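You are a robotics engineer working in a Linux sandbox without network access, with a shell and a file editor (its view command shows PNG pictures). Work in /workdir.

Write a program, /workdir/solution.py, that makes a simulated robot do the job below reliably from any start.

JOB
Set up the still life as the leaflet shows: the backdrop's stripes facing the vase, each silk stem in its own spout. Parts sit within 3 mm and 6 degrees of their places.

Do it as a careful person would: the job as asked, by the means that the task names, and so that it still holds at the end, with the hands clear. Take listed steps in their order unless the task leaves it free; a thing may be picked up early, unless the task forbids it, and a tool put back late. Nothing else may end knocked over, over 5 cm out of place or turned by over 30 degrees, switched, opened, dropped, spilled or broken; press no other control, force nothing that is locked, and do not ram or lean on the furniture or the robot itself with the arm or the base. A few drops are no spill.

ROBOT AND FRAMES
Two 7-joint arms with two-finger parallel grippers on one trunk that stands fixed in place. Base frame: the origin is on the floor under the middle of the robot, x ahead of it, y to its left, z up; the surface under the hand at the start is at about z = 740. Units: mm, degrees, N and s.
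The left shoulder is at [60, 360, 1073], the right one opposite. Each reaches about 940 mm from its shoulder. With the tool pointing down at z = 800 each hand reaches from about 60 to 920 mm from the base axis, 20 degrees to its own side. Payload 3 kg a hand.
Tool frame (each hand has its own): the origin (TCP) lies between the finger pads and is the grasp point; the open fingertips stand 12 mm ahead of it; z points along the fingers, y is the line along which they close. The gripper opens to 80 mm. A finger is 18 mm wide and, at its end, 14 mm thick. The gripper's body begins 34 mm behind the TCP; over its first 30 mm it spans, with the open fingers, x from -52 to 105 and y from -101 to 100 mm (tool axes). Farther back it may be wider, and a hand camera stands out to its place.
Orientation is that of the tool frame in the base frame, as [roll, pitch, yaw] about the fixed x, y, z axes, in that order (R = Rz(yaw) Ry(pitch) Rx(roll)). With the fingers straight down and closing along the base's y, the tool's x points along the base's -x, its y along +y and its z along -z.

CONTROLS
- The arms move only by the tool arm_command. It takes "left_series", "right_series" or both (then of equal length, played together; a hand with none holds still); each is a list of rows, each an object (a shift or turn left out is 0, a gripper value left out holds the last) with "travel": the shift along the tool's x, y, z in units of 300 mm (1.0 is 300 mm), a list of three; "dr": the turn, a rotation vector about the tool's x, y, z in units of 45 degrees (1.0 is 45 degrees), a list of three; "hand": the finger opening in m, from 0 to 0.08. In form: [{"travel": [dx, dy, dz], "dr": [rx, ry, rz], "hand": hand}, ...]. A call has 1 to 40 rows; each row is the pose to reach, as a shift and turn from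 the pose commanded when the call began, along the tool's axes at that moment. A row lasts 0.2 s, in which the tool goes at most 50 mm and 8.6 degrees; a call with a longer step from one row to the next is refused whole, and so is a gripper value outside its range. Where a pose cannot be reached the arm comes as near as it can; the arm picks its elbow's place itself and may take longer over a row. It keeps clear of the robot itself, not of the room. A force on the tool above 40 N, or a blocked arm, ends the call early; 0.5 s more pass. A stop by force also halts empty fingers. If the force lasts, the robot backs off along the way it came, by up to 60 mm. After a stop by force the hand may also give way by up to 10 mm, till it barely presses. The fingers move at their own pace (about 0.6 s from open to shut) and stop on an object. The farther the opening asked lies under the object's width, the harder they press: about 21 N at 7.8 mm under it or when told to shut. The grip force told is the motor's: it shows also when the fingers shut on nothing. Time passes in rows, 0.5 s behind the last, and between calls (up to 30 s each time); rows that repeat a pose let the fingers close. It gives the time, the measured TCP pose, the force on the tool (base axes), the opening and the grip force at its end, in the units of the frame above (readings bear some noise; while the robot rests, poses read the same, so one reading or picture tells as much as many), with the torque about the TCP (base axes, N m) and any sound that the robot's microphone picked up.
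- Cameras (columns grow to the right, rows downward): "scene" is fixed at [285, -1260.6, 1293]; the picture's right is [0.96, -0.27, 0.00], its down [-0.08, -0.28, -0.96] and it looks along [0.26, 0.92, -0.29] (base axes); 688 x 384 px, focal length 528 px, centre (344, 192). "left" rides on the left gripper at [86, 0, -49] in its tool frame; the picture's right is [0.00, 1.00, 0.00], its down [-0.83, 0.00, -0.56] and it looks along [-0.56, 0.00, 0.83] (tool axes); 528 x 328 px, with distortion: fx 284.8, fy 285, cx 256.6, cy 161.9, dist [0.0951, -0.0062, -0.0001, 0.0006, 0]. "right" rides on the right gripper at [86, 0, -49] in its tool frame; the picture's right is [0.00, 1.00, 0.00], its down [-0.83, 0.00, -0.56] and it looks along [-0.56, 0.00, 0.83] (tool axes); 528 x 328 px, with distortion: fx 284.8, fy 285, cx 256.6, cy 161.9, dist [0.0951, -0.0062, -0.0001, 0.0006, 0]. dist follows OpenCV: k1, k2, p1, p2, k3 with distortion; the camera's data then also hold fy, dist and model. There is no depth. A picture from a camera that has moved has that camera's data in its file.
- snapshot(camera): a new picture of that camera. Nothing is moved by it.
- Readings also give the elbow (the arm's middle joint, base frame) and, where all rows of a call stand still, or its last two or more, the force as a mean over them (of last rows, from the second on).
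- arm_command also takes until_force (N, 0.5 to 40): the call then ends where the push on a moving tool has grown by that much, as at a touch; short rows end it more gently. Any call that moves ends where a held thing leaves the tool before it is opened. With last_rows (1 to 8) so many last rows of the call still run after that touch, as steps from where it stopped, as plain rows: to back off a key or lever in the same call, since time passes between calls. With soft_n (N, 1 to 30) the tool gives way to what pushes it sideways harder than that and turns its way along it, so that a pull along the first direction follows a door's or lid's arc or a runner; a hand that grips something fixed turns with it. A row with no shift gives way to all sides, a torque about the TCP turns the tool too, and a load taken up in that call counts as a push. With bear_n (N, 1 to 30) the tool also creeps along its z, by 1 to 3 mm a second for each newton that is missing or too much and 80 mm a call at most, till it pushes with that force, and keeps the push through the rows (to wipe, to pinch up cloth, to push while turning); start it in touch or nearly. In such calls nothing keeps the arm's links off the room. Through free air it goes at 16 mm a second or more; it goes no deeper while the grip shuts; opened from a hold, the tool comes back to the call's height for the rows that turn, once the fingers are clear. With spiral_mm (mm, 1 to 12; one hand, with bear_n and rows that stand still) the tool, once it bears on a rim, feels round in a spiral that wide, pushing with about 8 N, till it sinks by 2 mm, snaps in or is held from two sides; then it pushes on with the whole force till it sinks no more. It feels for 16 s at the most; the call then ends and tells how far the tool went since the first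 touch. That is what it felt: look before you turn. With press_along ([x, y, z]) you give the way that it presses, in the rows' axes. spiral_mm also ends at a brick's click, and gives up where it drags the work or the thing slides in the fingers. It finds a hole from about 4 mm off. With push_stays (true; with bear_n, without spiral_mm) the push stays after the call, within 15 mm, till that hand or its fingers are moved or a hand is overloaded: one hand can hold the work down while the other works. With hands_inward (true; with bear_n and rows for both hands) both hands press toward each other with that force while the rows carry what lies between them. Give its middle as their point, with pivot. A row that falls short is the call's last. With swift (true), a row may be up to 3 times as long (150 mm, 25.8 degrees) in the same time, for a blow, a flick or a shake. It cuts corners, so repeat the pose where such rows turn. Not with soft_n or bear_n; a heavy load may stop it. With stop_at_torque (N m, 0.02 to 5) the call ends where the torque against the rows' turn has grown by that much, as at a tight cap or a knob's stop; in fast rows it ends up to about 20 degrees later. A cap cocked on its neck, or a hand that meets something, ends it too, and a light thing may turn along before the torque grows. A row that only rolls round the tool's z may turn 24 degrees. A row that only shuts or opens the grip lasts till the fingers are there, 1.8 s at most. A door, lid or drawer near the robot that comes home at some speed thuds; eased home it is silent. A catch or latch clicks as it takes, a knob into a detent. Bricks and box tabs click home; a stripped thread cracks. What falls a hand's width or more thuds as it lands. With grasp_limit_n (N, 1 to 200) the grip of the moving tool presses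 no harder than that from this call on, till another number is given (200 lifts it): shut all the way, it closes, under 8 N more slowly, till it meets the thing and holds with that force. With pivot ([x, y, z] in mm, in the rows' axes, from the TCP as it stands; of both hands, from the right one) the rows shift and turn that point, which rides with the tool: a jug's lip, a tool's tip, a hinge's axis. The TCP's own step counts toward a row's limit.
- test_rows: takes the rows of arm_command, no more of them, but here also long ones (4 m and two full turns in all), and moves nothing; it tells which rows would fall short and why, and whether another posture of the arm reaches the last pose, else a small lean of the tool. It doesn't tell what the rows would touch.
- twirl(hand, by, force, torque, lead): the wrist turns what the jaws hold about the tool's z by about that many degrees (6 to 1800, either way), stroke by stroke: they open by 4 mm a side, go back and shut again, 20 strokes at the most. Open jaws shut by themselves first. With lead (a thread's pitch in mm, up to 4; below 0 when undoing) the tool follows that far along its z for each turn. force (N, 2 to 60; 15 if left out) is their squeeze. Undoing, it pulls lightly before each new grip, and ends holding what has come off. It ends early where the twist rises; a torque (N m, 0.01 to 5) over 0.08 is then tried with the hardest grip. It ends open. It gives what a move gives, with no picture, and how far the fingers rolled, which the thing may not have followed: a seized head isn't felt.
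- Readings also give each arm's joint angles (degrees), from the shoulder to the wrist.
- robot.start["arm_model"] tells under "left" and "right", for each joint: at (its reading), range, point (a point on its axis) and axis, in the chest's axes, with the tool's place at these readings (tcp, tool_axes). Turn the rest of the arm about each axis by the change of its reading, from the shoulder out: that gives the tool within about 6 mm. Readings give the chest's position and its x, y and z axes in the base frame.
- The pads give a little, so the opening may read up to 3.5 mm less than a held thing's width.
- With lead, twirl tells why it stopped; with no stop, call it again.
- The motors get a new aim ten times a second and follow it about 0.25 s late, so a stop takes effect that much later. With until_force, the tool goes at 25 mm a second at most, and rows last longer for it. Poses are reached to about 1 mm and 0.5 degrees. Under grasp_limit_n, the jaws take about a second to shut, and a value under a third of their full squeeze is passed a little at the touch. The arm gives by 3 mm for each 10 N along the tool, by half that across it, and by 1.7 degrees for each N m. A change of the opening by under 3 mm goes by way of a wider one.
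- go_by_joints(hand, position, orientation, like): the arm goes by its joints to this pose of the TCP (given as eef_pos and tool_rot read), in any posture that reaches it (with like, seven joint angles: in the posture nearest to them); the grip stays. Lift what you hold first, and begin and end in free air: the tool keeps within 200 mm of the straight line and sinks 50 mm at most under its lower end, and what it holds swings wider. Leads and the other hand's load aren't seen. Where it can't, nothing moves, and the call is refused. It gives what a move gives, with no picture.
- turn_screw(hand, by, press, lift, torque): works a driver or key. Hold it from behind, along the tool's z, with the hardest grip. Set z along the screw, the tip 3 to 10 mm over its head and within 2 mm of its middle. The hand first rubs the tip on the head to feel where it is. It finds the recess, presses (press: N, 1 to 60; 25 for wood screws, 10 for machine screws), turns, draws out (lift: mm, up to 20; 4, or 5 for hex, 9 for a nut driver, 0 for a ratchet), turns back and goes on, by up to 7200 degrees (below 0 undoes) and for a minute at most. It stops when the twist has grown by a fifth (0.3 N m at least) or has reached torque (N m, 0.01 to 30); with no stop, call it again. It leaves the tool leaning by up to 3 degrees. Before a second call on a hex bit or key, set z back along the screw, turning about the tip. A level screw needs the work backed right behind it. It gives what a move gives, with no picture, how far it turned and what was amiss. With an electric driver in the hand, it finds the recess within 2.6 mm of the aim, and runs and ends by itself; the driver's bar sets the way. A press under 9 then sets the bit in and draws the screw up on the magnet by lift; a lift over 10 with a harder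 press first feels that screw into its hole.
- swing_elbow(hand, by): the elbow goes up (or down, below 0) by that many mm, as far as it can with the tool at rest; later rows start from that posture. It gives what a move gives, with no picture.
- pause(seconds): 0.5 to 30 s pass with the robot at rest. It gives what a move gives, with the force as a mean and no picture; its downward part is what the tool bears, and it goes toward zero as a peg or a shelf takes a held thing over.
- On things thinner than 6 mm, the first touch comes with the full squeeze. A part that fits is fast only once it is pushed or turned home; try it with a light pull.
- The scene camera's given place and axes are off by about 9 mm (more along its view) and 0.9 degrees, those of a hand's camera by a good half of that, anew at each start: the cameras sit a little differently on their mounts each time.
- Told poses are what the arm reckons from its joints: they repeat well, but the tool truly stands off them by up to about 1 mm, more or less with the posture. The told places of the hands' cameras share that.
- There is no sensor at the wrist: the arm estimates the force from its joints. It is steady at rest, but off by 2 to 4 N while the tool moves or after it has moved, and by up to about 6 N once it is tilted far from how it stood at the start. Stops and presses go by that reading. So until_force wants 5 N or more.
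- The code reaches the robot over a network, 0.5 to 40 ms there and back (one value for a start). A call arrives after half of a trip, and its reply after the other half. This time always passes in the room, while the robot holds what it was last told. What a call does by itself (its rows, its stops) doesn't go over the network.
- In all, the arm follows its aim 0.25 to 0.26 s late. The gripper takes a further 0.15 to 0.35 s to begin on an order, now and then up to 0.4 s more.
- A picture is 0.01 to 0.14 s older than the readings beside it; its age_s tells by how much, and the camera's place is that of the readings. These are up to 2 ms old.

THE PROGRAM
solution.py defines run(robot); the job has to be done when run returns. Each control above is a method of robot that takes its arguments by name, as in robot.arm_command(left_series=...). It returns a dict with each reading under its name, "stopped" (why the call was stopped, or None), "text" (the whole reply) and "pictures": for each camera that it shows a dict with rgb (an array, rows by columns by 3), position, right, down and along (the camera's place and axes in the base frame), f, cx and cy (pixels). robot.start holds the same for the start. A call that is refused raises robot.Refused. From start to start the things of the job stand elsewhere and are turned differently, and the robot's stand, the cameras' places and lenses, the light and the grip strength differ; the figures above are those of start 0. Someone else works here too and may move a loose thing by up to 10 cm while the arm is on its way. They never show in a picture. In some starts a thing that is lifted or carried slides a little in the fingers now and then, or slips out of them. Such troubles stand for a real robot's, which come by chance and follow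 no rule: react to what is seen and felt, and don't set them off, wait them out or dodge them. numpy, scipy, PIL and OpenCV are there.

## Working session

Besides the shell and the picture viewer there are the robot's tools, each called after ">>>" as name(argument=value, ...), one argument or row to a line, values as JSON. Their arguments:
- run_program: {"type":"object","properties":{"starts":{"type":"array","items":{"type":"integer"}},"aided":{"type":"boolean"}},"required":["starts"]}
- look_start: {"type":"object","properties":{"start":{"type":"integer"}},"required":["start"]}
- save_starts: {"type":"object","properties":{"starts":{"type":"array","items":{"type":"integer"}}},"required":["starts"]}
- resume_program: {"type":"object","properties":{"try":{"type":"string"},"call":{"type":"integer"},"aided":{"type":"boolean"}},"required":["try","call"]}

Start 0 reads:
time: 0.0
left_eef_pos: [538.9, 284.5, 1107.1]
left_tool_rot: [180.0, 0.0, -179.9]
left_contact_force: [0.0, 0.0, 0.0]
left_wrist_torque: [0.0, 0.0, 0.0]
left_opening: 80.1
left_grasp_force: 0.1
left_joint angles: [5.1, -12.3, 3.6, 126.9, 0.8, 65.3, 8.4]
left_elbow: [73.0, 353.9, 1399.1]
right_eef_pos: [650.9, -223.4, 1138.8]
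right_tool_rot: [180.0, 0.1, -179.9]
right_contact_force: [0.0, 0.0, 0.0]
right_wrist_torque: [0.0, 0.0, 0.0]
right_opening: 80.1
right_grasp_force: 0.0
right_joint angles: [8.2, 8.2, 5.2, 98.1, -0.8, 73.6, 13.4]
right_elbow: [183.9, -334.8, 1373.9]
chest position: [-0.2, -0.2, 1073.1]
chest axes: [[1.0, 0.0, 0.0], [0.0, 1.0, 0.0], [0.0, 0.0, 1.0]]
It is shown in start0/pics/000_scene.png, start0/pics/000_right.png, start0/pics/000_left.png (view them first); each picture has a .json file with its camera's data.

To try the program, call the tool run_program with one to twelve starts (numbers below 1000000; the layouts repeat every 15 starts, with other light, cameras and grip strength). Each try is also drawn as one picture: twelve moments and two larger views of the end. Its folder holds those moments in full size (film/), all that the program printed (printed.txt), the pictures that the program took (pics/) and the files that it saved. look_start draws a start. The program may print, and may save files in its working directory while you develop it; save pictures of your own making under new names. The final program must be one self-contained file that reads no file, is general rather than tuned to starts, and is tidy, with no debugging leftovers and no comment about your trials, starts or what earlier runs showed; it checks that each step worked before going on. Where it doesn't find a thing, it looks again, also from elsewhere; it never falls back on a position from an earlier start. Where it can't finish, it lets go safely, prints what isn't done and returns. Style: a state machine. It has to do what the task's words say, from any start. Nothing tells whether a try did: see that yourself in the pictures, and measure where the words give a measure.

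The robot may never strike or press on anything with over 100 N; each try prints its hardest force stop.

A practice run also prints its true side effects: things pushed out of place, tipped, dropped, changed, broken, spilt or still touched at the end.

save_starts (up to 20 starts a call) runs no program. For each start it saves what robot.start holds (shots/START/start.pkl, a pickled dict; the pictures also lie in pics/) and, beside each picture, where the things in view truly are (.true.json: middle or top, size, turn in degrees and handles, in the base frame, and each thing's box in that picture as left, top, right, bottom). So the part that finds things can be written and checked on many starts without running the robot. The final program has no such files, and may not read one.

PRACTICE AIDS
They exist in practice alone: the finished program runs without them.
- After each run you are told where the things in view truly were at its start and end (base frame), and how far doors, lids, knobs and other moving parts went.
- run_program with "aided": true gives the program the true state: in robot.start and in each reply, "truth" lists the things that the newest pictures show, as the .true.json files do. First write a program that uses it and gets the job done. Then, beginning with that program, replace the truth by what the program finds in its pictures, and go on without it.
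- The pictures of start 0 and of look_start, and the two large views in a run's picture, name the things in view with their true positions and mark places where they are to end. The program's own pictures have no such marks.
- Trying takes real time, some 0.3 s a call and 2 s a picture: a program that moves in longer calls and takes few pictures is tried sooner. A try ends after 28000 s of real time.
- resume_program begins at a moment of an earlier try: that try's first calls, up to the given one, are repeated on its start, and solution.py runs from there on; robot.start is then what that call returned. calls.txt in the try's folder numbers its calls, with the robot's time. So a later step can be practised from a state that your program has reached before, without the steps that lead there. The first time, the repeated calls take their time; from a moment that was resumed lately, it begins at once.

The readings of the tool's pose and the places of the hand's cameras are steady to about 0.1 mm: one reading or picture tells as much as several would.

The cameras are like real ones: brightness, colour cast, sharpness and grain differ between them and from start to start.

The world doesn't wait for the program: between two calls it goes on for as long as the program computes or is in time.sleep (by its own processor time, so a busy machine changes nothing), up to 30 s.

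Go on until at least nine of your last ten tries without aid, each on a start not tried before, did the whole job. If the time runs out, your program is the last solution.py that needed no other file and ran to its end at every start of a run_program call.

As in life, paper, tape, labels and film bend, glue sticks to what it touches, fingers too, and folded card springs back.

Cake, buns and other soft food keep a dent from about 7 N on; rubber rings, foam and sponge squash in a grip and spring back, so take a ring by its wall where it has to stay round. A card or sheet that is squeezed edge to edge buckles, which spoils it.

```bash
cd /workdir; ls -laR . | head -50; cat start0/pics/*.json; nproc; free -g; python3 -c "import cv2, scipy, numpy; print(cv2.__version__, scipy.__version__, numpy.__version__)"
```

```text
.:
total 16
drwxr-xr-x  4 agent agent 4096 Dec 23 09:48 .
drwxr-xr-x 22 root  root  4096 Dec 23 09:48 ..
drwxr-xr-x  2 agent agent 4096 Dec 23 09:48 pics
drwxr-xr-x  3 agent agent 4096 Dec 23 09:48 start0

./pics:
total 8
drwxr-xr-x 2 agent agent 4096 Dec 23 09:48 .
drwxr-xr-x 4 agent agent 4096 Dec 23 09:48 ..

./start0:
total 12
drwxr-xr-x 3 agent agent 4096 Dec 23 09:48 .
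drwxr-xr-x 4 agent agent 4096 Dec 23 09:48 ..
drwxr-xr-x 2 agent agent 4096 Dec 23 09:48 pics

./start0/pics:
total 836
drwxr-xr-x 2 agent agent   4096 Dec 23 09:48 .
drwxr-xr-x 3 agent agent   4096 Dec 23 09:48 ..
-rw-r--r-- 1 agent agent    273 Jan  1  1970 000_left.json
-rw-r--r-- 1 agent agent 252179 Jan  1  1970 000_left.png
-rw-r--r-- 1 agent agent    274 Jan  1  1970 000_right.json
-rw-r--r-- 1 agent agent 226449 Jan  1  1970 000_right.png
-rw-r--r-- 1 agent agent    198 Jan  1  1970 000_scene.json
-rw-r--r-- 1 agent agent 350235 Jan  1  1970 000_scene.png
{"position": [452.0, 284.2, 1156.1], "right": [-0.0029, 1.0, -0.0018], "down": [0.8261, 0.0034, 0.5636], "along": [0.5636, 0.0002, -0.8261], "f": 284.8, "cx": 256.6, "cy": 161.9, "fy": 285.0, "dist": [0.0951, -0.0062, -0.0001, 0.0006, 0], "model": "radial", "age_s": 0.026}{"position": [565.1, -223.6, 1187.6], "right": [-0.0043, 1.0, -0.0013], "down": [0.8256, 0.0042, 0.5642], "along": [0.5642, 0.0013, -0.8256], "f": 284.8, "cx": 256.6, "cy": 161.9, "fy": 285.0, "dist": [0.0951, -0.0062, -0.0001, 0.0006, 0], "model": "radial", "age_s": 0.028}{"position": [285.0, -1260.6, 1293.0], "right": [0.9619, -0.2734, 0.0], "down": [-0.0789, -0.2777, -0.9574], "along": [0.2618, 0.9209, -0.2887], "f": 527.5, "cx": 344.0, "cy": 192.0, "age_s": 0.045}2
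               total        used        free      shared  buff/cache   available
Mem:               3           0           3           0           0           3
Swap:              0           0           0
4.12.0 1.16.1 2.3.5
```

View /workdir/start0/pics/000_scene.png

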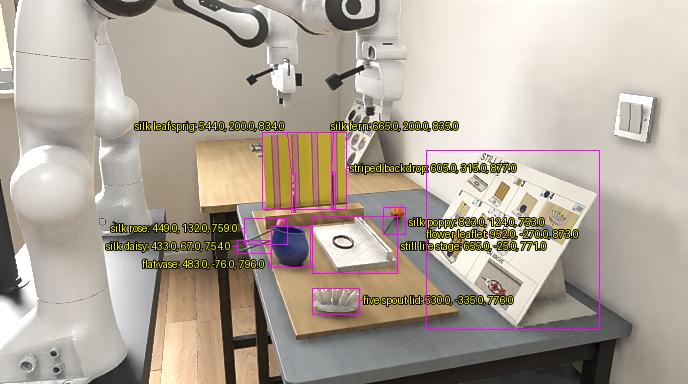

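View /workdir/start0/pics/000_right.png

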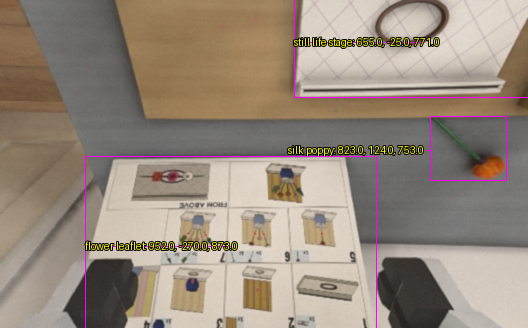

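View /workdir/start0/pics/000_left.png

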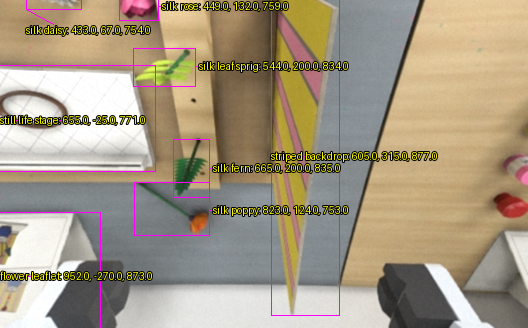

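>>> save_starts(
  starts=[0,1,2,3,4,5,6,7,8,9,10,11,12,13,14],
)

```text
shots/0: start.pkl, pics/000_scene.true.json, pics/000_right.true.json, pics/000_left.true.json
shots/1: start.pkl, pics/000_scene.true.json, pics/000_right.true.json, pics/000_left.true.json
shots/2: start.pkl, pics/000_scene.true.json, pics/000_right.true.json, pics/000_left.true.json
shots/3: start.pkl, pics/000_scene.true.json, pics/000_right.true.json, pics/000_left.true.json
shots/4: start.pkl, pics/000_scene.true.json, pics/000_right.true.json, pics/000_left.true.json
shots/5: start.pkl, pics/000_scene.true.json, pics/000_right.true.json, pics/000_left.true.json
shots/6: start.pkl, pics/000_scene.true.json, pics/000_right.true.json, pics/000_left.true.json
shots/7: start.pkl, pics/000_scene.true.json, pics/000_right.true.json, pics/000_left.true.json
shots/8: start.pkl, pics/000_scene.true.json, pics/000_right.true.json, pics/000_left.true.json
shots/9: start.pkl, pics/000_scene.true.json, pics/000_right.true.json, pics/000_left.true.json
shots/10: start.pkl, pics/000_scene.true.json, pics/000_right.true.json, pics/000_left.true.json
shots/11: start.pkl, pics/000_scene.true.json, pics/000_right.true.json, pics/000_left.true.json
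shots/12: start.pkl, pics/000_scene.true.json, pics/000_right.true.json, pics/000_left.true.json
shots/13: start.pkl, pics/000_scene.true.json, pics/000_right.true.json, pics/000_left.true.json
shots/14: start.pkl, pics/000_scene.true.json, pics/000_right.true.json, pics/000_left.true.json
```

```bash
cd /workdir; ls shots/0/pics; cat shots/0/pics/000_scene.true.json; echo; python3 -c "
import pickle
d=pickle.load(open('shots/0/start.pkl','rb'))
for k,v in d.items():
    if k=='pictures':
        for c,p in v.items(): print(c,{a:(b.shape if a=='rgb' else b) for a,b in p.items()})
    else: print(k,v)
"
```

```text
000_left.json
000_left.png
000_left.true.json
000_right.json
000_right.png
000_right.true.json
000_scene.json
000_scene.png
000_scene.true.json
{"time_s": 0.0, "things": [{"name": "striped backdrop", "centre": [605.0, 315.0, 877.0], "size": [260.0, 3.0, 250.0], "yaw": 0.0, "tilt": 2, "foot_top_z": [752.0, 1002.0], "box": [262, 132, 346, 209]}, {"name": "flat vase", "centre": [483.0, -76.0, 796.0], "size": [110.0, 56.0, 88.0], "yaw": 133.0, "tilt": 0, "foot_top_z": [752.0, 840.0], "box": [271, 226, 310, 267]}, {"name": "five spout lid", "centre": [530.0, -335.0, 776.0], "size": [97.0, 46.0, 48.0], "yaw": -21.0, "tilt": 0, "foot_top_z": [752.0, 800.0], "box": [312, 288, 359, 314]}, {"name": "silk fern", "centre": [665.0, 200.0, 835.0], "size": [46.0, 5.0, 158.0], "yaw": -90.0, "tilt": 0, "foot_top_z": [756.0, 914.0], "box": [331, 172, 335, 208]}, {"name": "silk daisy", "centre": [433.0, 67.0, 754.0], "size": [48.0, 48.0, 148.0], "yaw": 86.0, "tilt": 73, "foot_top_z": [707.0, 801.0], "box": [237, 240, 271, 253]}, {"name": "silk rose", "centre": [449.0, 132.0, 759.0], "size": [42.0, 42.0, 135.0], "yaw": 4.0, "tilt": 76, "foot_top_z": [722.0, 796.0], "box": [244,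 218, 287, 244]}, {"name": "silk poppy", "centre": [823.0, 124.0, 753.0], "size": [41.0, 42.0, 153.0], "yaw": 149.0, "tilt": 82, "foot_top_z": [713.0, 793.0], "box": [383, 207, 405, 234]}, {"name": "silk leaf sprig", "centre": [544.0, 200.0, 834.0], "size": [43.0, 5.0, 155.0], "yaw": -90.0, "tilt": 1, "foot_top_z": [756.0, 911.0], "box": [291, 173, 295, 212]}, {"name": "still life stage", "centre": [655.0, -25.0, 771.0], "size": [280.0, 150.0, 38.0], "yaw": -90.0, "tilt": 0, "foot_top_z": [752.0, 790.0], "box": [312, 216, 397, 273]}, {"name": "flower leaflet", "centre": [952.0, -270.0, 873.0], "size": [420.0, 193.0, 265.0], "yaw": -89.0, "tilt": 0, "foot_top_z": [740.0, 1005.0], "box": [426, 150, 599, 329]}]}
stopped None
text time: 0.0
left_eef_pos: [538.9, 284.5, 1107.1]
left_tool_rot: [180.0, 0.0, -179.9]
left_contact_force: [0.0, 0.0, 0.0]
left_wrist_torque: [0.0, 0.0, 0.0]
left_opening: 80.1
left_grasp_force: 0.1
left_joint angles: [5.1, -12.3, 3.6, 126.9, 0.8, 65.3, 8.4]
left_elbow: [73.0, 353.9, 1399.1]
right_eef_pos: [650.9, -223.4, 1138.8]
right_tool_rot: [180.0, 0.1, -179.9]
right_contact_force: [0.0, 0.0, 0.0]
right_wrist_torque: [0.0, 0.0, 0.0]
right_opening: 80.1
right_grasp_force: 0.0
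right_joint angles: [8.2, 8.2, 5.2, 98.1, -0.8, 73.6, 13.4]
right_elbow: [183.9, -334.8, 1373.9]
chest position: [-0.2, -0.2, 1073.1]
chest axes: [[1.0, 0.0, 0.0], [0.0, 1.0, 0.0], [0.0, 0.0, 1.0]]
time 0.0
left_eef_pos [538.9, 284.5, 1107.1]
left_tool_rot [180.0, 0.0, -179.9]
left_contact_force [0.0, 0.0, 0.0]
left_wrist_torque [0.0, 0.0, 0.0]
left_opening 80.1
left_grasp_force 0.1
left_joint angles [5.1, -12.3, 3.6, 126.9, 0.8, 65.3, 8.4]
left_elbow [73.0, 353.9, 1399.1]
right_eef_pos [650.9, -223.4, 1138.8]
right_tool_rot [180.0, 0.1, -179.9]
right_contact_force [0.0, 0.0, 0.0]
right_wrist_torque [0.0, 0.0, 0.0]
right_opening 80.1
right_grasp_force 0.0
right_joint angles [8.2, 8.2, 5.2, 98.1, -0.8, 73.6, 13.4]
right_elbow [183.9, -334.8, 1373.9]
chest position [-0.2, -0.2, 1073.1]
chest axes [[1.0, 0.0, 0.0], [0.0, 1.0, 0.0], [0.0, 0.0, 1.0]]
scene {'position': array([  285. , -1260.6,  1293. ]), 'right': array([ 0.9619, -0.2734,  0.    ]), 'down': array([-0.0789, -0.2777, -0.9574]), 'along': array([ 0.2618,  0.9209, -0.2887]), 'f': 527.5, 'cx': 344.0, 'cy': 192.0, 'age_s': 0.045, 'rgb': (384, 688, 3)}
right {'position': array([ 565.1, -223.6, 1187.6]), 'right': array([-0.0043,  1.    , -0.0013]), 'down': array([0.8256, 0.0042, 0.5642]), 'along': array([ 0.5642,  0.0013, -0.8256]), 'f': 284.8, 'cx': 256.6, 'cy': 161.9, 'fy': 285.0, 'dist': array([ 0.0951, -0.0062, -0.0001,  0.0006,  0.    ]), 'model': 'radial', 'age_s': 0.028, 'rgb': (328, 528, 3)}
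left {'position': array([ 452. ,  284.2, 1156.1]), 'right': array([-0.0029,  1.    , -0.0018]), 'down': array([0.8261, 0.0034, 0.5636]), 'along': array([ 5.636e-01,  2.000e-04, -8.261e-01]), 'f': 284.8, 'cx': 256.6, 'cy': 161.9, 'fy': 285.0, 'dist': array([ 0.0951, -0.0062, -0.0001,  0.0006,  0.    ]), 'model': 'radial', 'age_s': 0.026, 'rgb': (328, 528, 3)}
arm_model {'left': {'at': [5.14, -12.31, 3.6, 126.95, 0.84, 65.31, 8.39], 'range': [[-164.0, 164.0], [-99.0, 99.0], [-164.0, 164.0], [6.0, 174.0], [-164.0, 164.0], [-33.0, 179.0], [-209.0, 119.0]], 'point': [[60.0, 360.0, 0.0], [60.0, 360.0, 0.0], [-7.1, 366.0, 308.7], [72.5, 353.7, 326.3], [451.7, 297.1, 241.1], [451.7, 297.1, 241.1], [538.9, 284.3, 134.1]], 'axis': [[0.0, 0.0, -1.0], [0.0896, 0.996, 0.0], [0.2124, -0.0191, -0.977], [0.1506, 0.9885, 0.0134], [-0.8993, 0.1313, 0.4171], [0.1446, 0.9895, 0.0001], [-0.0006, 0.0, 1.0]], 'slides': [False, False, False, False, False, False, False], 'tcp': [538.9, 284.3, 34.1], 'tool_axes': [[-1.0, -0.0014, -0.0006], [-0.0014, 1.0, 0.0], [0.0006, 0.0, -1.0]]}, 'right': {'at': [8.2, 8.18, 5.18, 98.13, -0.78, 73.64, 13.4], 'range': [[-164.0, 164.0], [-99.0, 99.0], [-164.0, 164.0], [6.0, 174.0], [-164.0, 164.0], [-33.0, 179.0], [-209.0, 119.0]], 'point': [[60.0, -360.0, 0.0], [60.0, -360.0, 0.0], [104.5, -353.6, 312.8], [183.9, -334.6, 301.1], [565.0, -243.9, 272.7], [565.0, -243.9, 272.7], [650.7, -223.3, 165.8]], 'axis': [[0.0, 0.0, 1.0], [-0.1426, 0.9898, 0.0], [0.1409, 0.0203, 0.9898], [-0.2305, 0.973, 0.0129], [0.9332, 0.2248, -0.2802], [-0.2343, 0.9722, -0.0002], [0.0015, 0.0002, -1.0]], 'slides': [False, False, False, False, False, False, False], 'tcp': [650.9, -223.3, 65.8], 'tool_axes': [[-1.0, -0.0026, -0.0015], [-0.0026, 1.0, 0.0002], [0.0015, 0.0002, -1.0]]}}
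```

```bash
cd /workdir; python3 -c "
import json,pickle
for s in range(15):
    print('==',s)
    d=pickle.load(open(f'shots/{s}/start.pkl','rb'))
    print(d['left_eef_pos'],d['right_eef_pos'],d['chest position'],d['pictures']['scene']['position'],d['pictures']['scene']['along'],d['pictures']['scene']['f'],d['pictures']['left']['f'])
    T={}
    for c in ['scene','left','right']:
        for t in json.load(open(f'shots/{s}/pics/000_{c}.true.json'))['things']: T[t['name']]=t
    for n in sorted(T):
        t=T[n]; print('  ',n,t['centre'],t['size'],t['yaw'],t['tilt'],t['foot_top_z'], {k:v for k,v in t.items() if k not in ('name','centre','size','yaw','tilt','foot_top_z','box')} or '')
"
python3 -c "
from PIL import Image
for k in range(4):
  W=Image.new('RGB',(688*2,384*2))
  for i in range(4):
    s=k*4+i
    if s<15: W.paste(Image.open(f'/workdir/shots/{s}/pics/000_scene.png'),((i%2)*688,(i//2)*384))
  W.save(f'/tmp/m{k}.png')
"
```

```text
== 0
[538.9, 284.5, 1107.1] [650.9, -223.4, 1138.8] [-0.2, -0.2, 1073.1] [  285.  -1260.6  1293. ] [ 0.2618  0.9209 -0.2887] 527.5 284.8
   five spout lid [530.0, -335.0, 776.0] [97.0, 46.0, 48.0] -21.0 0 [752.0, 800.0] 
   flat vase [483.0, -76.0, 796.0] [110.0, 56.0, 88.0] 133.0 0 [752.0, 840.0] 
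   flower leaflet [952.0, -270.0, 873.0] [420.0, 193.0, 265.0] -89.0 0 [740.0, 1005.0] 
   silk daisy [433.0, 67.0, 754.0] [48.0, 48.0, 148.0] 86.0 73 [707.0, 801.0] 
   silk fern [665.0, 200.0, 835.0] [46.0, 5.0, 158.0] -90.0 0 [756.0, 914.0] 
   silk leaf sprig [544.0, 200.0, 834.0] [43.0, 5.0, 155.0] -90.0 1 [756.0, 911.0] 
   silk poppy [823.0, 124.0, 753.0] [41.0, 42.0, 153.0] 149.0 82 [713.0, 793.0] 
   silk rose [449.0, 132.0, 759.0] [42.0, 42.0, 135.0] 4.0 76 [722.0, 796.0] 
   still life stage [655.0, -25.0, 771.0] [280.0, 150.0, 38.0] -90.0 0 [752.0, 790.0] 
   striped backdrop [605.0, 315.0, 877.0] [260.0, 3.0, 250.0] 0.0 2 [752.0, 1002.0] 
== 1
[607.7, 266.1, 1100.1] [630.5, -214.1, 1097.8] [-0.1, 0.1, 1073.1] [ 247.3 -209.4 2256.8] [ 0.2187  0.0865 -0.972 ] 527.5 284.8
   five spout lid [463.0, -157.0, 776.0] [97.0, 46.0, 48.0] -139.0 0 [752.0, 800.0] 
   flat vase [675.0, -320.0, 796.0] [110.0, 56.0, 88.0] 78.0 0 [752.0, 840.0] 
   flower leaflet [969.0, -334.0, 873.0] [420.0, 193.0, 265.0] -92.0 0 [740.0, 1005.0] 
   silk daisy [452.0, 45.0, 761.0] [48.0, 48.0, 148.0] -65.0 79 [719.0, 804.0] 
   silk fern [665.0, 150.0, 835.0] [46.0, 5.0, 158.0] -90.0 0 [756.0, 914.0] 
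   silk leaf sprig [544.0, 150.0, 834.0] [43.0, 5.0, 155.0] -90.0 1 [756.0, 911.0] 
   silk poppy [606.0, -89.0, 778.0] [41.0, 42.0, 153.0] -12.0 81 [745.0, 810.0] 
   silk rose [474.0, 87.0, 759.0] [42.0, 42.0, 135.0] 101.0 88 [734.0, 783.0] 
   still life board [605.0, -75.0, 766.0] [760.0, 340.0, 52.0] -90.0 0 [740.0, 792.0] 
   still life stage [655.0, -75.0, 771.0] [280.0, 150.0, 38.0] -90.0 0 [752.0, 790.0] 
   striped backdrop [605.0, 265.0, 877.0] [260.0, 3.0, 250.0] 0.0 2 [752.0, 1002.0] 
== 2
[606.4, 300.8, 1143.6] [490.7, -167.2, 1086.1] [-0.0, 0.1, 1073.0] [ 410.7 -274.7 1877.9] [ 0.2557  0.2304 -0.9389] 367.6 284.8
   five spout lid [544.0, -181.0, 776.0] [97.0, 46.0, 48.0] -120.0 0 [752.0, 800.0] 
   flat vase [769.0, -263.0, 796.0] [110.0, 56.0, 88.0] 178.0 0 [752.0, 840.0] 
   silk daisy [569.0, 177.0, 759.0] [48.0, 48.0, 148.0] -36.0 86 [726.0, 792.0] 
   silk fern [765.0, 250.0, 835.0] [46.0, 5.0, 158.0] -90.0 0 [756.0, 914.0] 
   silk leaf sprig [644.0, 250.0, 834.0] [43.0, 5.0, 155.0] -90.0 1 [756.0, 911.0] 
   silk poppy [587.0, 74.0, 758.0] [41.0, 42.0, 153.0] -179.0 88 [734.0, 781.0] 
   silk rose [587.0, 4.0, 765.0] [42.0, 42.0, 135.0] -140.0 82 [734.0, 795.0] 
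   striped backdrop [705.0, 365.0, 877.0] [260.0, 3.0, 250.0] 0.0 2 [752.0, 1002.0] 
== 3
[559.8, 313.2, 1156.9] [572.5, -166.9, 1128.5] [-0.1, 0.1, 1073.0] [ 222.4 -251.3 2184.6] [ 0.2742  0.2125 -0.9379] 527.5 284.8
   five spout lid [488.0, -308.0, 776.0] [97.0, 46.0, 48.0] -138.0 0 [752.0, 800.0] 
   flat vase [651.0, -301.0, 796.0] [110.0, 56.0, 88.0] 97.0 0 [752.0, 840.0] 
   silk daisy [432.0, 173.0, 754.0] [48.0, 48.0, 148.0] 110.0 73 [707.0, 802.0] 
   silk fern [665.0, 250.0, 835.0] [46.0, 5.0, 158.0] -90.0 0 [756.0, 914.0] 
   silk leaf sprig [544.0, 250.0, 834.0] [43.0, 5.0, 155.0] -90.0 1 [756.0, 911.0] 
   silk poppy [610.0, 288.0, 766.0] [41.0, 42.0, 153.0] -63.0 82 [728.0, 804.0] 
   silk rose [783.0, 209.0, 757.0] [42.0, 42.0, 135.0] -31.0 76 [712.0, 802.0] 
   still life board [605.0, 25.0, 766.0] [760.0, 340.0, 52.0] -90.0 0 [740.0, 792.0] 
   still life stage [655.0, 25.0, 771.0] [280.0, 150.0, 38.0] -90.0 0 [752.0, 790.0] 
   striped backdrop [605.0, 365.0, 877.0] [260.0, 3.0, 250.0] 0.0 2 [752.0, 1002.0] 
== 4
[395.1, 406.6, 1109.9] [646.2, -49.0, 1074.1] [0.0, -0.0, 1073.0] [ 252.5  964.7 1357.8] [ 0.2866 -0.8047 -0.52  ] 501.9 284.8
   five spout lid [499.0, -245.0, 776.0] [97.0, 46.0, 48.0] -159.0 0 [752.0, 800.0] 
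   flat vase [476.0, -116.0, 796.0] [110.0, 56.0, 88.0] 132.0 0 [752.0, 840.0] 
   flower leaflet [898.0, -189.0, 873.0] [420.0, 193.0, 265.0] -91.0 0 [740.0, 1005.0] 
   silk daisy [686.0, 497.0, 753.0] [48.0, 48.0, 148.0] 89.0 82 [715.0, 792.0] 
   silk fern [665.0, 300.0, 835.0] [46.0, 5.0, 158.0] -90.0 0 [756.0, 914.0] 
   silk leaf sprig [544.0, 300.0, 834.0] [43.0, 5.0, 155.0] -90.0 1 [756.0, 911.0] 
   silk poppy [755.0, 367.0, 759.0] [41.0, 42.0, 153.0] -171.0 78 [724.0, 795.0] 
   silk rose [474.0, 199.0, 759.0] [42.0, 42.0, 135.0] 107.0 88 [735.0, 783.0] 
   still life board [605.0, 75.0, 766.0] [760.0, 340.0, 52.0] -90.0 0 [740.0, 792.0] 
   still life stage [655.0, 75.0, 771.0] [280.0, 150.0, 38.0] -90.0 0 [752.0, 790.0] 
   striped backdrop [605.0, 415.0, 877.0] [260.0, 3.0, 250.0] 0.0 2 [752.0, 1002.0] 
== 5
[545.5, 265.6, 1072.2] [610.0, -245.1, 1138.2] [-0.1, 0.1, 1073.1] [ 260.5 -278.7 2244.8] [ 0.2648  0.1259 -0.9561] 527.5 284.8
   five spout lid [469.0, -123.0, 771.0] [97.0, 46.0, 48.0] -68.0 29 [730.0, 812.0] 
   flat vase [504.0, -232.0, 796.0] [110.0, 56.0, 88.0] 19.0 0 [752.0, 840.0] 
   silk daisy [487.0, 6.0, 759.0] [48.0, 48.0, 148.0] 179.0 77 [709.0, 809.0] 
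   silk fern [715.0, 150.0, 835.0] [46.0, 5.0, 158.0] -90.0 0 [756.0, 914.0] 
   silk leaf sprig [594.0, 150.0, 834.0] [43.0, 5.0, 155.0] -90.0 1 [756.0, 911.0] 
   silk poppy [848.0, -22.0, 759.0] [41.0, 42.0, 153.0] -12.0 77 [713.0, 805.0] 
   silk rose [581.0, 0.0, 765.0] [42.0, 42.0, 135.0] 71.0 82 [734.0, 795.0] 
   still life board [655.0, -75.0, 766.0] [760.0, 340.0, 52.0] -90.0 0 [740.0, 792.0] 
   still life stage [705.0, -75.0, 771.0] [280.0, 150.0, 38.0] -90.0 0 [752.0, 790.0] 
   striped backdrop [655.0, 265.0, 877.0] [260.0, 3.0, 250.0] 0.0 2 [752.0, 1002.0] 
== 6
[435.1, 276.1, 1100.4] [544.1, -113.6, 1050.4] [-0.1, 0.0, 1073.1] [ 315.   -55.2 1902.9] [ 0.213   0.0653 -0.9749] 348.0 284.8
   five spout lid [432.0, -243.0, 776.0] [97.0, 46.0, 48.0] -118.0 0 [752.0, 800.0] 
   flat vase [613.0, -291.0, 796.0] [110.0, 56.0, 88.0] 86.0 0 [752.0, 840.0] 
   flower leaflet [881.0, -176.0, 873.0] [420.0, 193.0, 265.0] -91.0 0 [740.0, 1005.0] 
   silk daisy [397.0, 97.0, 759.0] [48.0, 48.0, 148.0] -47.0 77 [710.0, 809.0] 
   silk fern [615.0, 300.0, 835.0] [46.0, 5.0, 158.0] -90.0 0 [756.0, 914.0] 
   silk leaf sprig [494.0, 300.0, 834.0] [43.0, 5.0, 155.0] -90.0 1 [756.0, 911.0] 
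   silk poppy [388.0, 143.0, 759.0] [41.0, 42.0, 153.0] 60.0 78 [722.0, 795.0] 
   silk rose [647.0, 371.0, 819.0] [42.0, 42.0, 135.0] -174.0 174 [750.0, 888.0] 
   still life board [555.0, 75.0, 766.0] [760.0, 340.0, 52.0] -90.0 0 [740.0, 792.0] 
   still life stage [605.0, 75.0, 771.0] [280.0, 150.0, 38.0] -90.0 0 [752.0, 790.0] 
   striped backdrop [555.0, 415.0, 877.0] [260.0, 3.0, 250.0] 0.0 2 [752.0, 1002.0] 
== 7
[502.8, 340.3, 1158.6] [565.4, -105.3, 1094.5] [-0.1, -0.2, 1073.0] [ 339.4  -28.9 1877.3] [ 0.2597  0.0739 -0.9629] 437.0 284.8
   five spout lid [565.0, -283.0, 776.0] [97.0, 46.0, 48.0] -55.0 0 [752.0, 800.0] 
   flat vase [508.0, -35.0, 796.0] [110.0, 56.0, 88.0] 168.0 0 [752.0, 840.0] 
   silk daisy [521.0, 318.0, 826.0] [48.0, 48.0, 148.0] -12.0 179 [751.0, 900.0] 
   silk fern [665.0, 250.0, 835.0] [46.0, 5.0, 158.0] -90.0 0 [756.0, 914.0] 
   silk leaf sprig [544.0, 250.0, 833.0] [43.0, 5.0, 155.0] -93.0 0 [756.0, 911.0] 
   silk poppy [819.0, 161.0, 753.0] [41.0, 42.0, 153.0] 42.0 82 [713.0, 793.0] 
   silk rose [529.0, 131.0, 765.0] [42.0, 42.0, 135.0] 90.0 82 [734.0, 795.0] 
   still life board [605.0, 25.0, 766.0] [760.0, 340.0, 52.0] -90.0 0 [740.0, 792.0] 
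   still life stage [655.0, 25.0, 771.0] [280.0, 150.0, 38.0] -90.0 0 [752.0, 790.0] 
   striped backdrop [605.0, 365.0, 877.0] [260.0, 3.0, 250.0] 0.0 2 [752.0, 1002.0] 
== 8
[514.6, 152.4, 1110.4] [506.3, -325.3, 1059.8] [0.1, -0.1, 1073.0] [ 276.8 -896.8 1448.2] [ 0.3671  0.7488 -0.5519] 527.5 284.8
   five spout lid [797.0, -223.0, 768.0] [97.0, 46.0, 48.0] 89.0 27 [735.0, 800.0] 
   flat vase [742.0, -362.0, 796.0] [110.0, 56.0, 88.0] -121.0 0 [752.0, 840.0] 
   silk daisy [425.0, -26.0, 753.0] [48.0, 48.0, 148.0] 94.0 72 [704.0, 801.0] 
   silk fern [665.0, 100.0, 835.0] [46.0, 5.0, 158.0] -90.0 0 [756.0, 914.0] 
   silk leaf sprig [544.0, 100.0, 834.0] [43.0, 5.0, 155.0] -90.0 1 [756.0, 911.0] 
   silk poppy [528.0, -142.0, 772.0] [41.0, 42.0, 153.0] 142.0 89 [750.0, 793.0] 
   silk rose [829.0, 158.0, 751.0] [42.0, 42.0, 135.0] 61.0 81 [712.0, 791.0] 
   still life board [605.0, -125.0, 766.0] [760.0, 340.0, 52.0] -90.0 0 [740.0, 792.0] 
   still life stage [655.0, -125.0, 771.0] [280.0, 150.0, 38.0] -90.0 0 [752.0, 790.0] 
   striped backdrop [605.0, 215.0, 877.0] [260.0, 3.0, 250.0] 0.0 2 [752.0, 1002.0] 
== 9
[498.0, 165.4, 1095.2] [526.9, -262.9, 1133.9] [-0.0, 0.0, 1073.1] [  362.8 -1016.   1115.5] [ 0.3326  0.9216 -0.2002] 527.5 284.8
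   five spout lid [723.0, -298.0, 776.0] [97.0, 46.0, 48.0] 142.0 0 [752.0, 800.0] 
   flat vase [624.0, -122.0, 796.0] [110.0, 56.0, 88.0] 84.0 0 [752.0, 840.0] 
   silk daisy [555.0, -52.0, 762.0] [48.0, 48.0, 148.0] -67.0 79 [719.0, 804.0] 
   silk fern [765.0, 150.0, 835.0] [46.0, 5.0, 158.0] -90.0 0 [756.0, 914.0] 
   silk leaf sprig [644.0, 150.0, 834.0] [43.0, 5.0, 155.0] -90.0 1 [756.0, 911.0] 
   silk poppy [576.0, 57.0, 762.0] [41.0, 42.0, 153.0] 7.0 81 [729.0, 794.0] 
   silk rose [887.0, 81.0, 758.0] [42.0, 42.0, 135.0] 166.0 87 [726.0, 789.0] 
   still life board [705.0, -75.0, 766.0] [760.0, 340.0, 52.0] -90.0 0 [740.0, 792.0] 
   striped backdrop [705.0, 265.0, 877.0] [260.0, 3.0, 250.0] 0.0 2 [752.0, 1002.0] 
== 10
[410.8, 590.5, 1105.0] [468.2, -365.0, 1088.9] [0.2, -0.0, 1073.2] [ 278.1  229.3 1979.3] [ 0.2704 -0.2616 -0.9265] 450.9 284.8
   five spout lid [677.0, -395.0, 776.0] [97.0, 46.0, 48.0] -76.0 0 [752.0, 800.0] 
   flat vase [621.0, -494.0, 796.0] [110.0, 56.0, 88.0] 1.0 0 [752.0, 840.0] 
   silk daisy [495.0, -196.0, 765.0] [48.0, 48.0, 148.0] -169.0 82 [727.0, 803.0] 
   silk fern [665.0, 100.0, 835.0] [46.0, 5.0, 158.0] -90.0 0 [756.0, 914.0] 
   silk leaf sprig [544.0, 100.0, 834.0] [43.0, 5.0, 155.0] -90.0 1 [756.0, 911.0] 
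   silk poppy [541.0, -124.0, 764.0] [41.0, 42.0, 153.0] 85.0 83 [734.0, 794.0] 
   silk rose [527.0, 17.0, 819.0] [42.0, 42.0, 135.0] -104.0 174 [750.0, 888.0] 
   small black gouache pot [600.0, 734.0, 760.0] [34.0, 34.0, 40.0] -99.0 0 [740.0, 780.0] 
   small gold gouache pot [600.0, 668.0, 760.0] [34.0, 34.0, 40.0] -90.0 0 [740.0, 780.0] 
   small green gouache pot [600.0, 602.0, 760.0] [34.0, 34.0, 40.0] -81.0 0 [740.0, 780.0] 
   small lemon gouache pot [666.0, 602.0, 760.0] [34.0, 34.0, 40.0] -90.0 0 [740.0, 780.0] 
   small violet gouache pot [600.0, 800.0, 760.0] [34.0, 34.0, 40.0] -108.0 0 [740.0, 780.0] 
   small white gouache pot [666.0, 668.0, 760.0] [34.0, 34.0, 40.0] -99.0 0 [740.0, 780.0] 
   still life stage [655.0, -125.0, 771.0] [280.0, 150.0, 38.0] -90.0 0 [752.0, 790.0] 
   striped backdrop [605.0, 215.0, 877.0] [260.0, 3.0, 250.0] 0.0 2 [752.0, 1002.0] 
== 11
[526.7, 367.2, 1065.0] [546.8, -56.7, 1151.1] [-0.1, -0.2, 1072.9] [ 145.9  152.4 2147.2] [ 0.3641 -0.093  -0.9267] 527.5 284.8
   five spout lid [581.0, -301.0, 776.0] [97.0, 46.0, 48.0] -127.0 0 [752.0, 800.0] 
   flat vase [491.0, -34.0, 796.0] [110.0, 56.0, 88.0] -103.0 0 [752.0, 840.0] 
   silk daisy [497.0, 279.0, 759.0] [48.0, 48.0, 148.0] 139.0 77 [716.0, 802.0] 
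   silk fern [715.0, 250.0, 835.0] [46.0, 5.0, 158.0] -90.0 0 [756.0, 914.0] 
   silk leaf sprig [594.0, 250.0, 834.0] [43.0, 5.0, 155.0] -90.0 1 [756.0, 911.0] 
   silk poppy [828.0, 210.0, 759.0] [41.0, 42.0, 153.0] -7.0 77 [713.0, 805.0] 
   silk rose [562.0, 186.0, 765.0] [42.0, 42.0, 135.0] -179.0 82 [734.0, 795.0] 
   still life board [655.0, 25.0, 766.0] [760.0, 340.0, 52.0] -90.0 0 [740.0, 792.0] 
   still life stage [705.0, 25.0, 771.0] [280.0, 150.0, 38.0] -90.0 0 [752.0, 790.0] 
   striped backdrop [655.0, 365.0, 877.0] [260.0, 3.0, 250.0] 0.0 2 [752.0, 1002.0] 
== 12
[403.1, 396.4, 1075.7] [557.9, -97.1, 1052.5] [-0.2, 0.0, 1072.9] [ 270.7   86.9 2225.1] [ 0.2892 -0.0118 -0.9572] 527.5 284.8
   five spout lid [623.0, 14.0, 776.0] [97.0, 46.0, 48.0] 71.0 0 [752.0, 800.0] 
   flat vase [725.0, -300.0, 796.0] [110.0, 56.0, 88.0] 95.0 0 [752.0, 840.0] 
   silk daisy [831.0, 283.0, 759.0] [48.0, 48.0, 148.0] 77.0 87 [727.0, 791.0] 
   silk fern [765.0, 250.0, 835.0] [46.0, 5.0, 158.0] -90.0 0 [756.0, 914.0] 
   silk leaf sprig [644.0, 250.0, 834.0] [43.0, 5.0, 155.0] -90.0 1 [756.0, 911.0] 
   silk poppy [692.0, 400.0, 815.0] [41.0, 42.0, 153.0] 36.0 10 [735.0, 896.0] 
   silk rose [576.0, 149.0, 759.0] [42.0, 42.0, 135.0] 168.0 88 [735.0, 782.0] 
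   still life board [705.0, 25.0, 766.0] [760.0, 340.0, 52.0] -90.0 0 [740.0, 792.0] 
   still life stage [755.0, 25.0, 771.0] [280.0, 150.0, 38.0] -90.0 0 [752.0, 790.0] 
   striped backdrop [705.0, 364.0, 877.0] [260.0, 3.0, 250.0] 0.0 2 [752.0, 1002.0] 
== 13
[460.2, 336.6, 1159.3] [562.8, -127.9, 1135.0] [-0.0, -0.1, 1073.1] [  81.4 -179.6 2204.2] [ 0.3829  0.1036 -0.918 ] 527.5 284.8
   five spout lid [582.0, -186.0, 776.0] [97.0, 46.0, 48.0] -105.0 0 [752.0, 800.0] 
   flat vase [752.0, -376.0, 796.0] [110.0, 56.0, 88.0] -151.0 0 [752.0, 840.0] 
   silk daisy [561.0, -33.0, 765.0] [48.0, 48.0, 148.0] -141.0 82 [727.0, 803.0] 
   silk fern [715.0, 200.0, 835.0] [46.0, 5.0, 158.0] -90.0 0 [756.0, 914.0] 
   silk leaf sprig [594.0, 200.0, 834.0] [43.0, 5.0, 155.0] -90.0 1 [756.0, 911.0] 
   silk poppy [661.0, 388.0, 753.0] [41.0, 42.0, 153.0] -74.0 82 [713.0, 793.0] 
   silk rose [520.0, 113.0, 758.0] [42.0, 42.0, 135.0] 104.0 88 [734.0, 783.0] 
   still life board [655.0, -25.0, 766.0] [760.0, 340.0, 52.0] -90.0 0 [740.0, 792.0] 
   still life stage [705.0, -25.0, 771.0] [280.0, 150.0, 38.0] -90.0 0 [752.0, 790.0] 
   striped backdrop [655.0, 315.0, 877.0] [260.0, 3.0, 250.0] 0.0 2 [752.0, 1002.0] 
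== 14
[485.3, 328.0, 1126.2] [479.1, -76.8, 1062.1] [0.0, -0.0, 1073.1] [ 375.   178.7 1861.6] [ 0.2428 -0.1164 -0.9631] 385.8 284.8
   five spout lid [515.0, -106.0, 776.0] [97.0, 46.0, 48.0] -46.0 0 [752.0, 800.0] 
   flat vase [676.0, -193.0, 796.0] [110.0, 56.0, 88.0] 69.0 0 [752.0, 840.0] 
   silk daisy [528.0, 12.0, 765.0] [48.0, 48.0, 148.0] 2.0 82 [727.0, 803.0] 
   silk fern [665.0, 250.0, 835.0] [46.0, 5.0, 158.0] -90.0 0 [756.0, 914.0] 
   silk leaf sprig [544.0, 250.0, 834.0] [43.0, 5.0, 155.0] -90.0 1 [756.0, 911.0] 
   silk poppy [536.0, 117.0, 764.0] [41.0, 42.0, 153.0] 106.0 83 [734.0, 794.0] 
   silk rose [801.0, 108.0, 752.0] [42.0, 42.0, 135.0] 179.0 82 [715.0, 788.0] 
   still life board [605.0, 25.0, 766.0] [760.0, 340.0, 52.0] -90.0 0 [740.0, 792.0] 
   still life stage [655.0, 25.0, 771.0] [280.0, 150.0, 38.0] -90.0 0 [752.0, 790.0] 
   striped backdrop [605.0, 365.0, 877.0] [260.0, 3.0, 250.0] 0.0 2 [752.0, 1002.0] 
```

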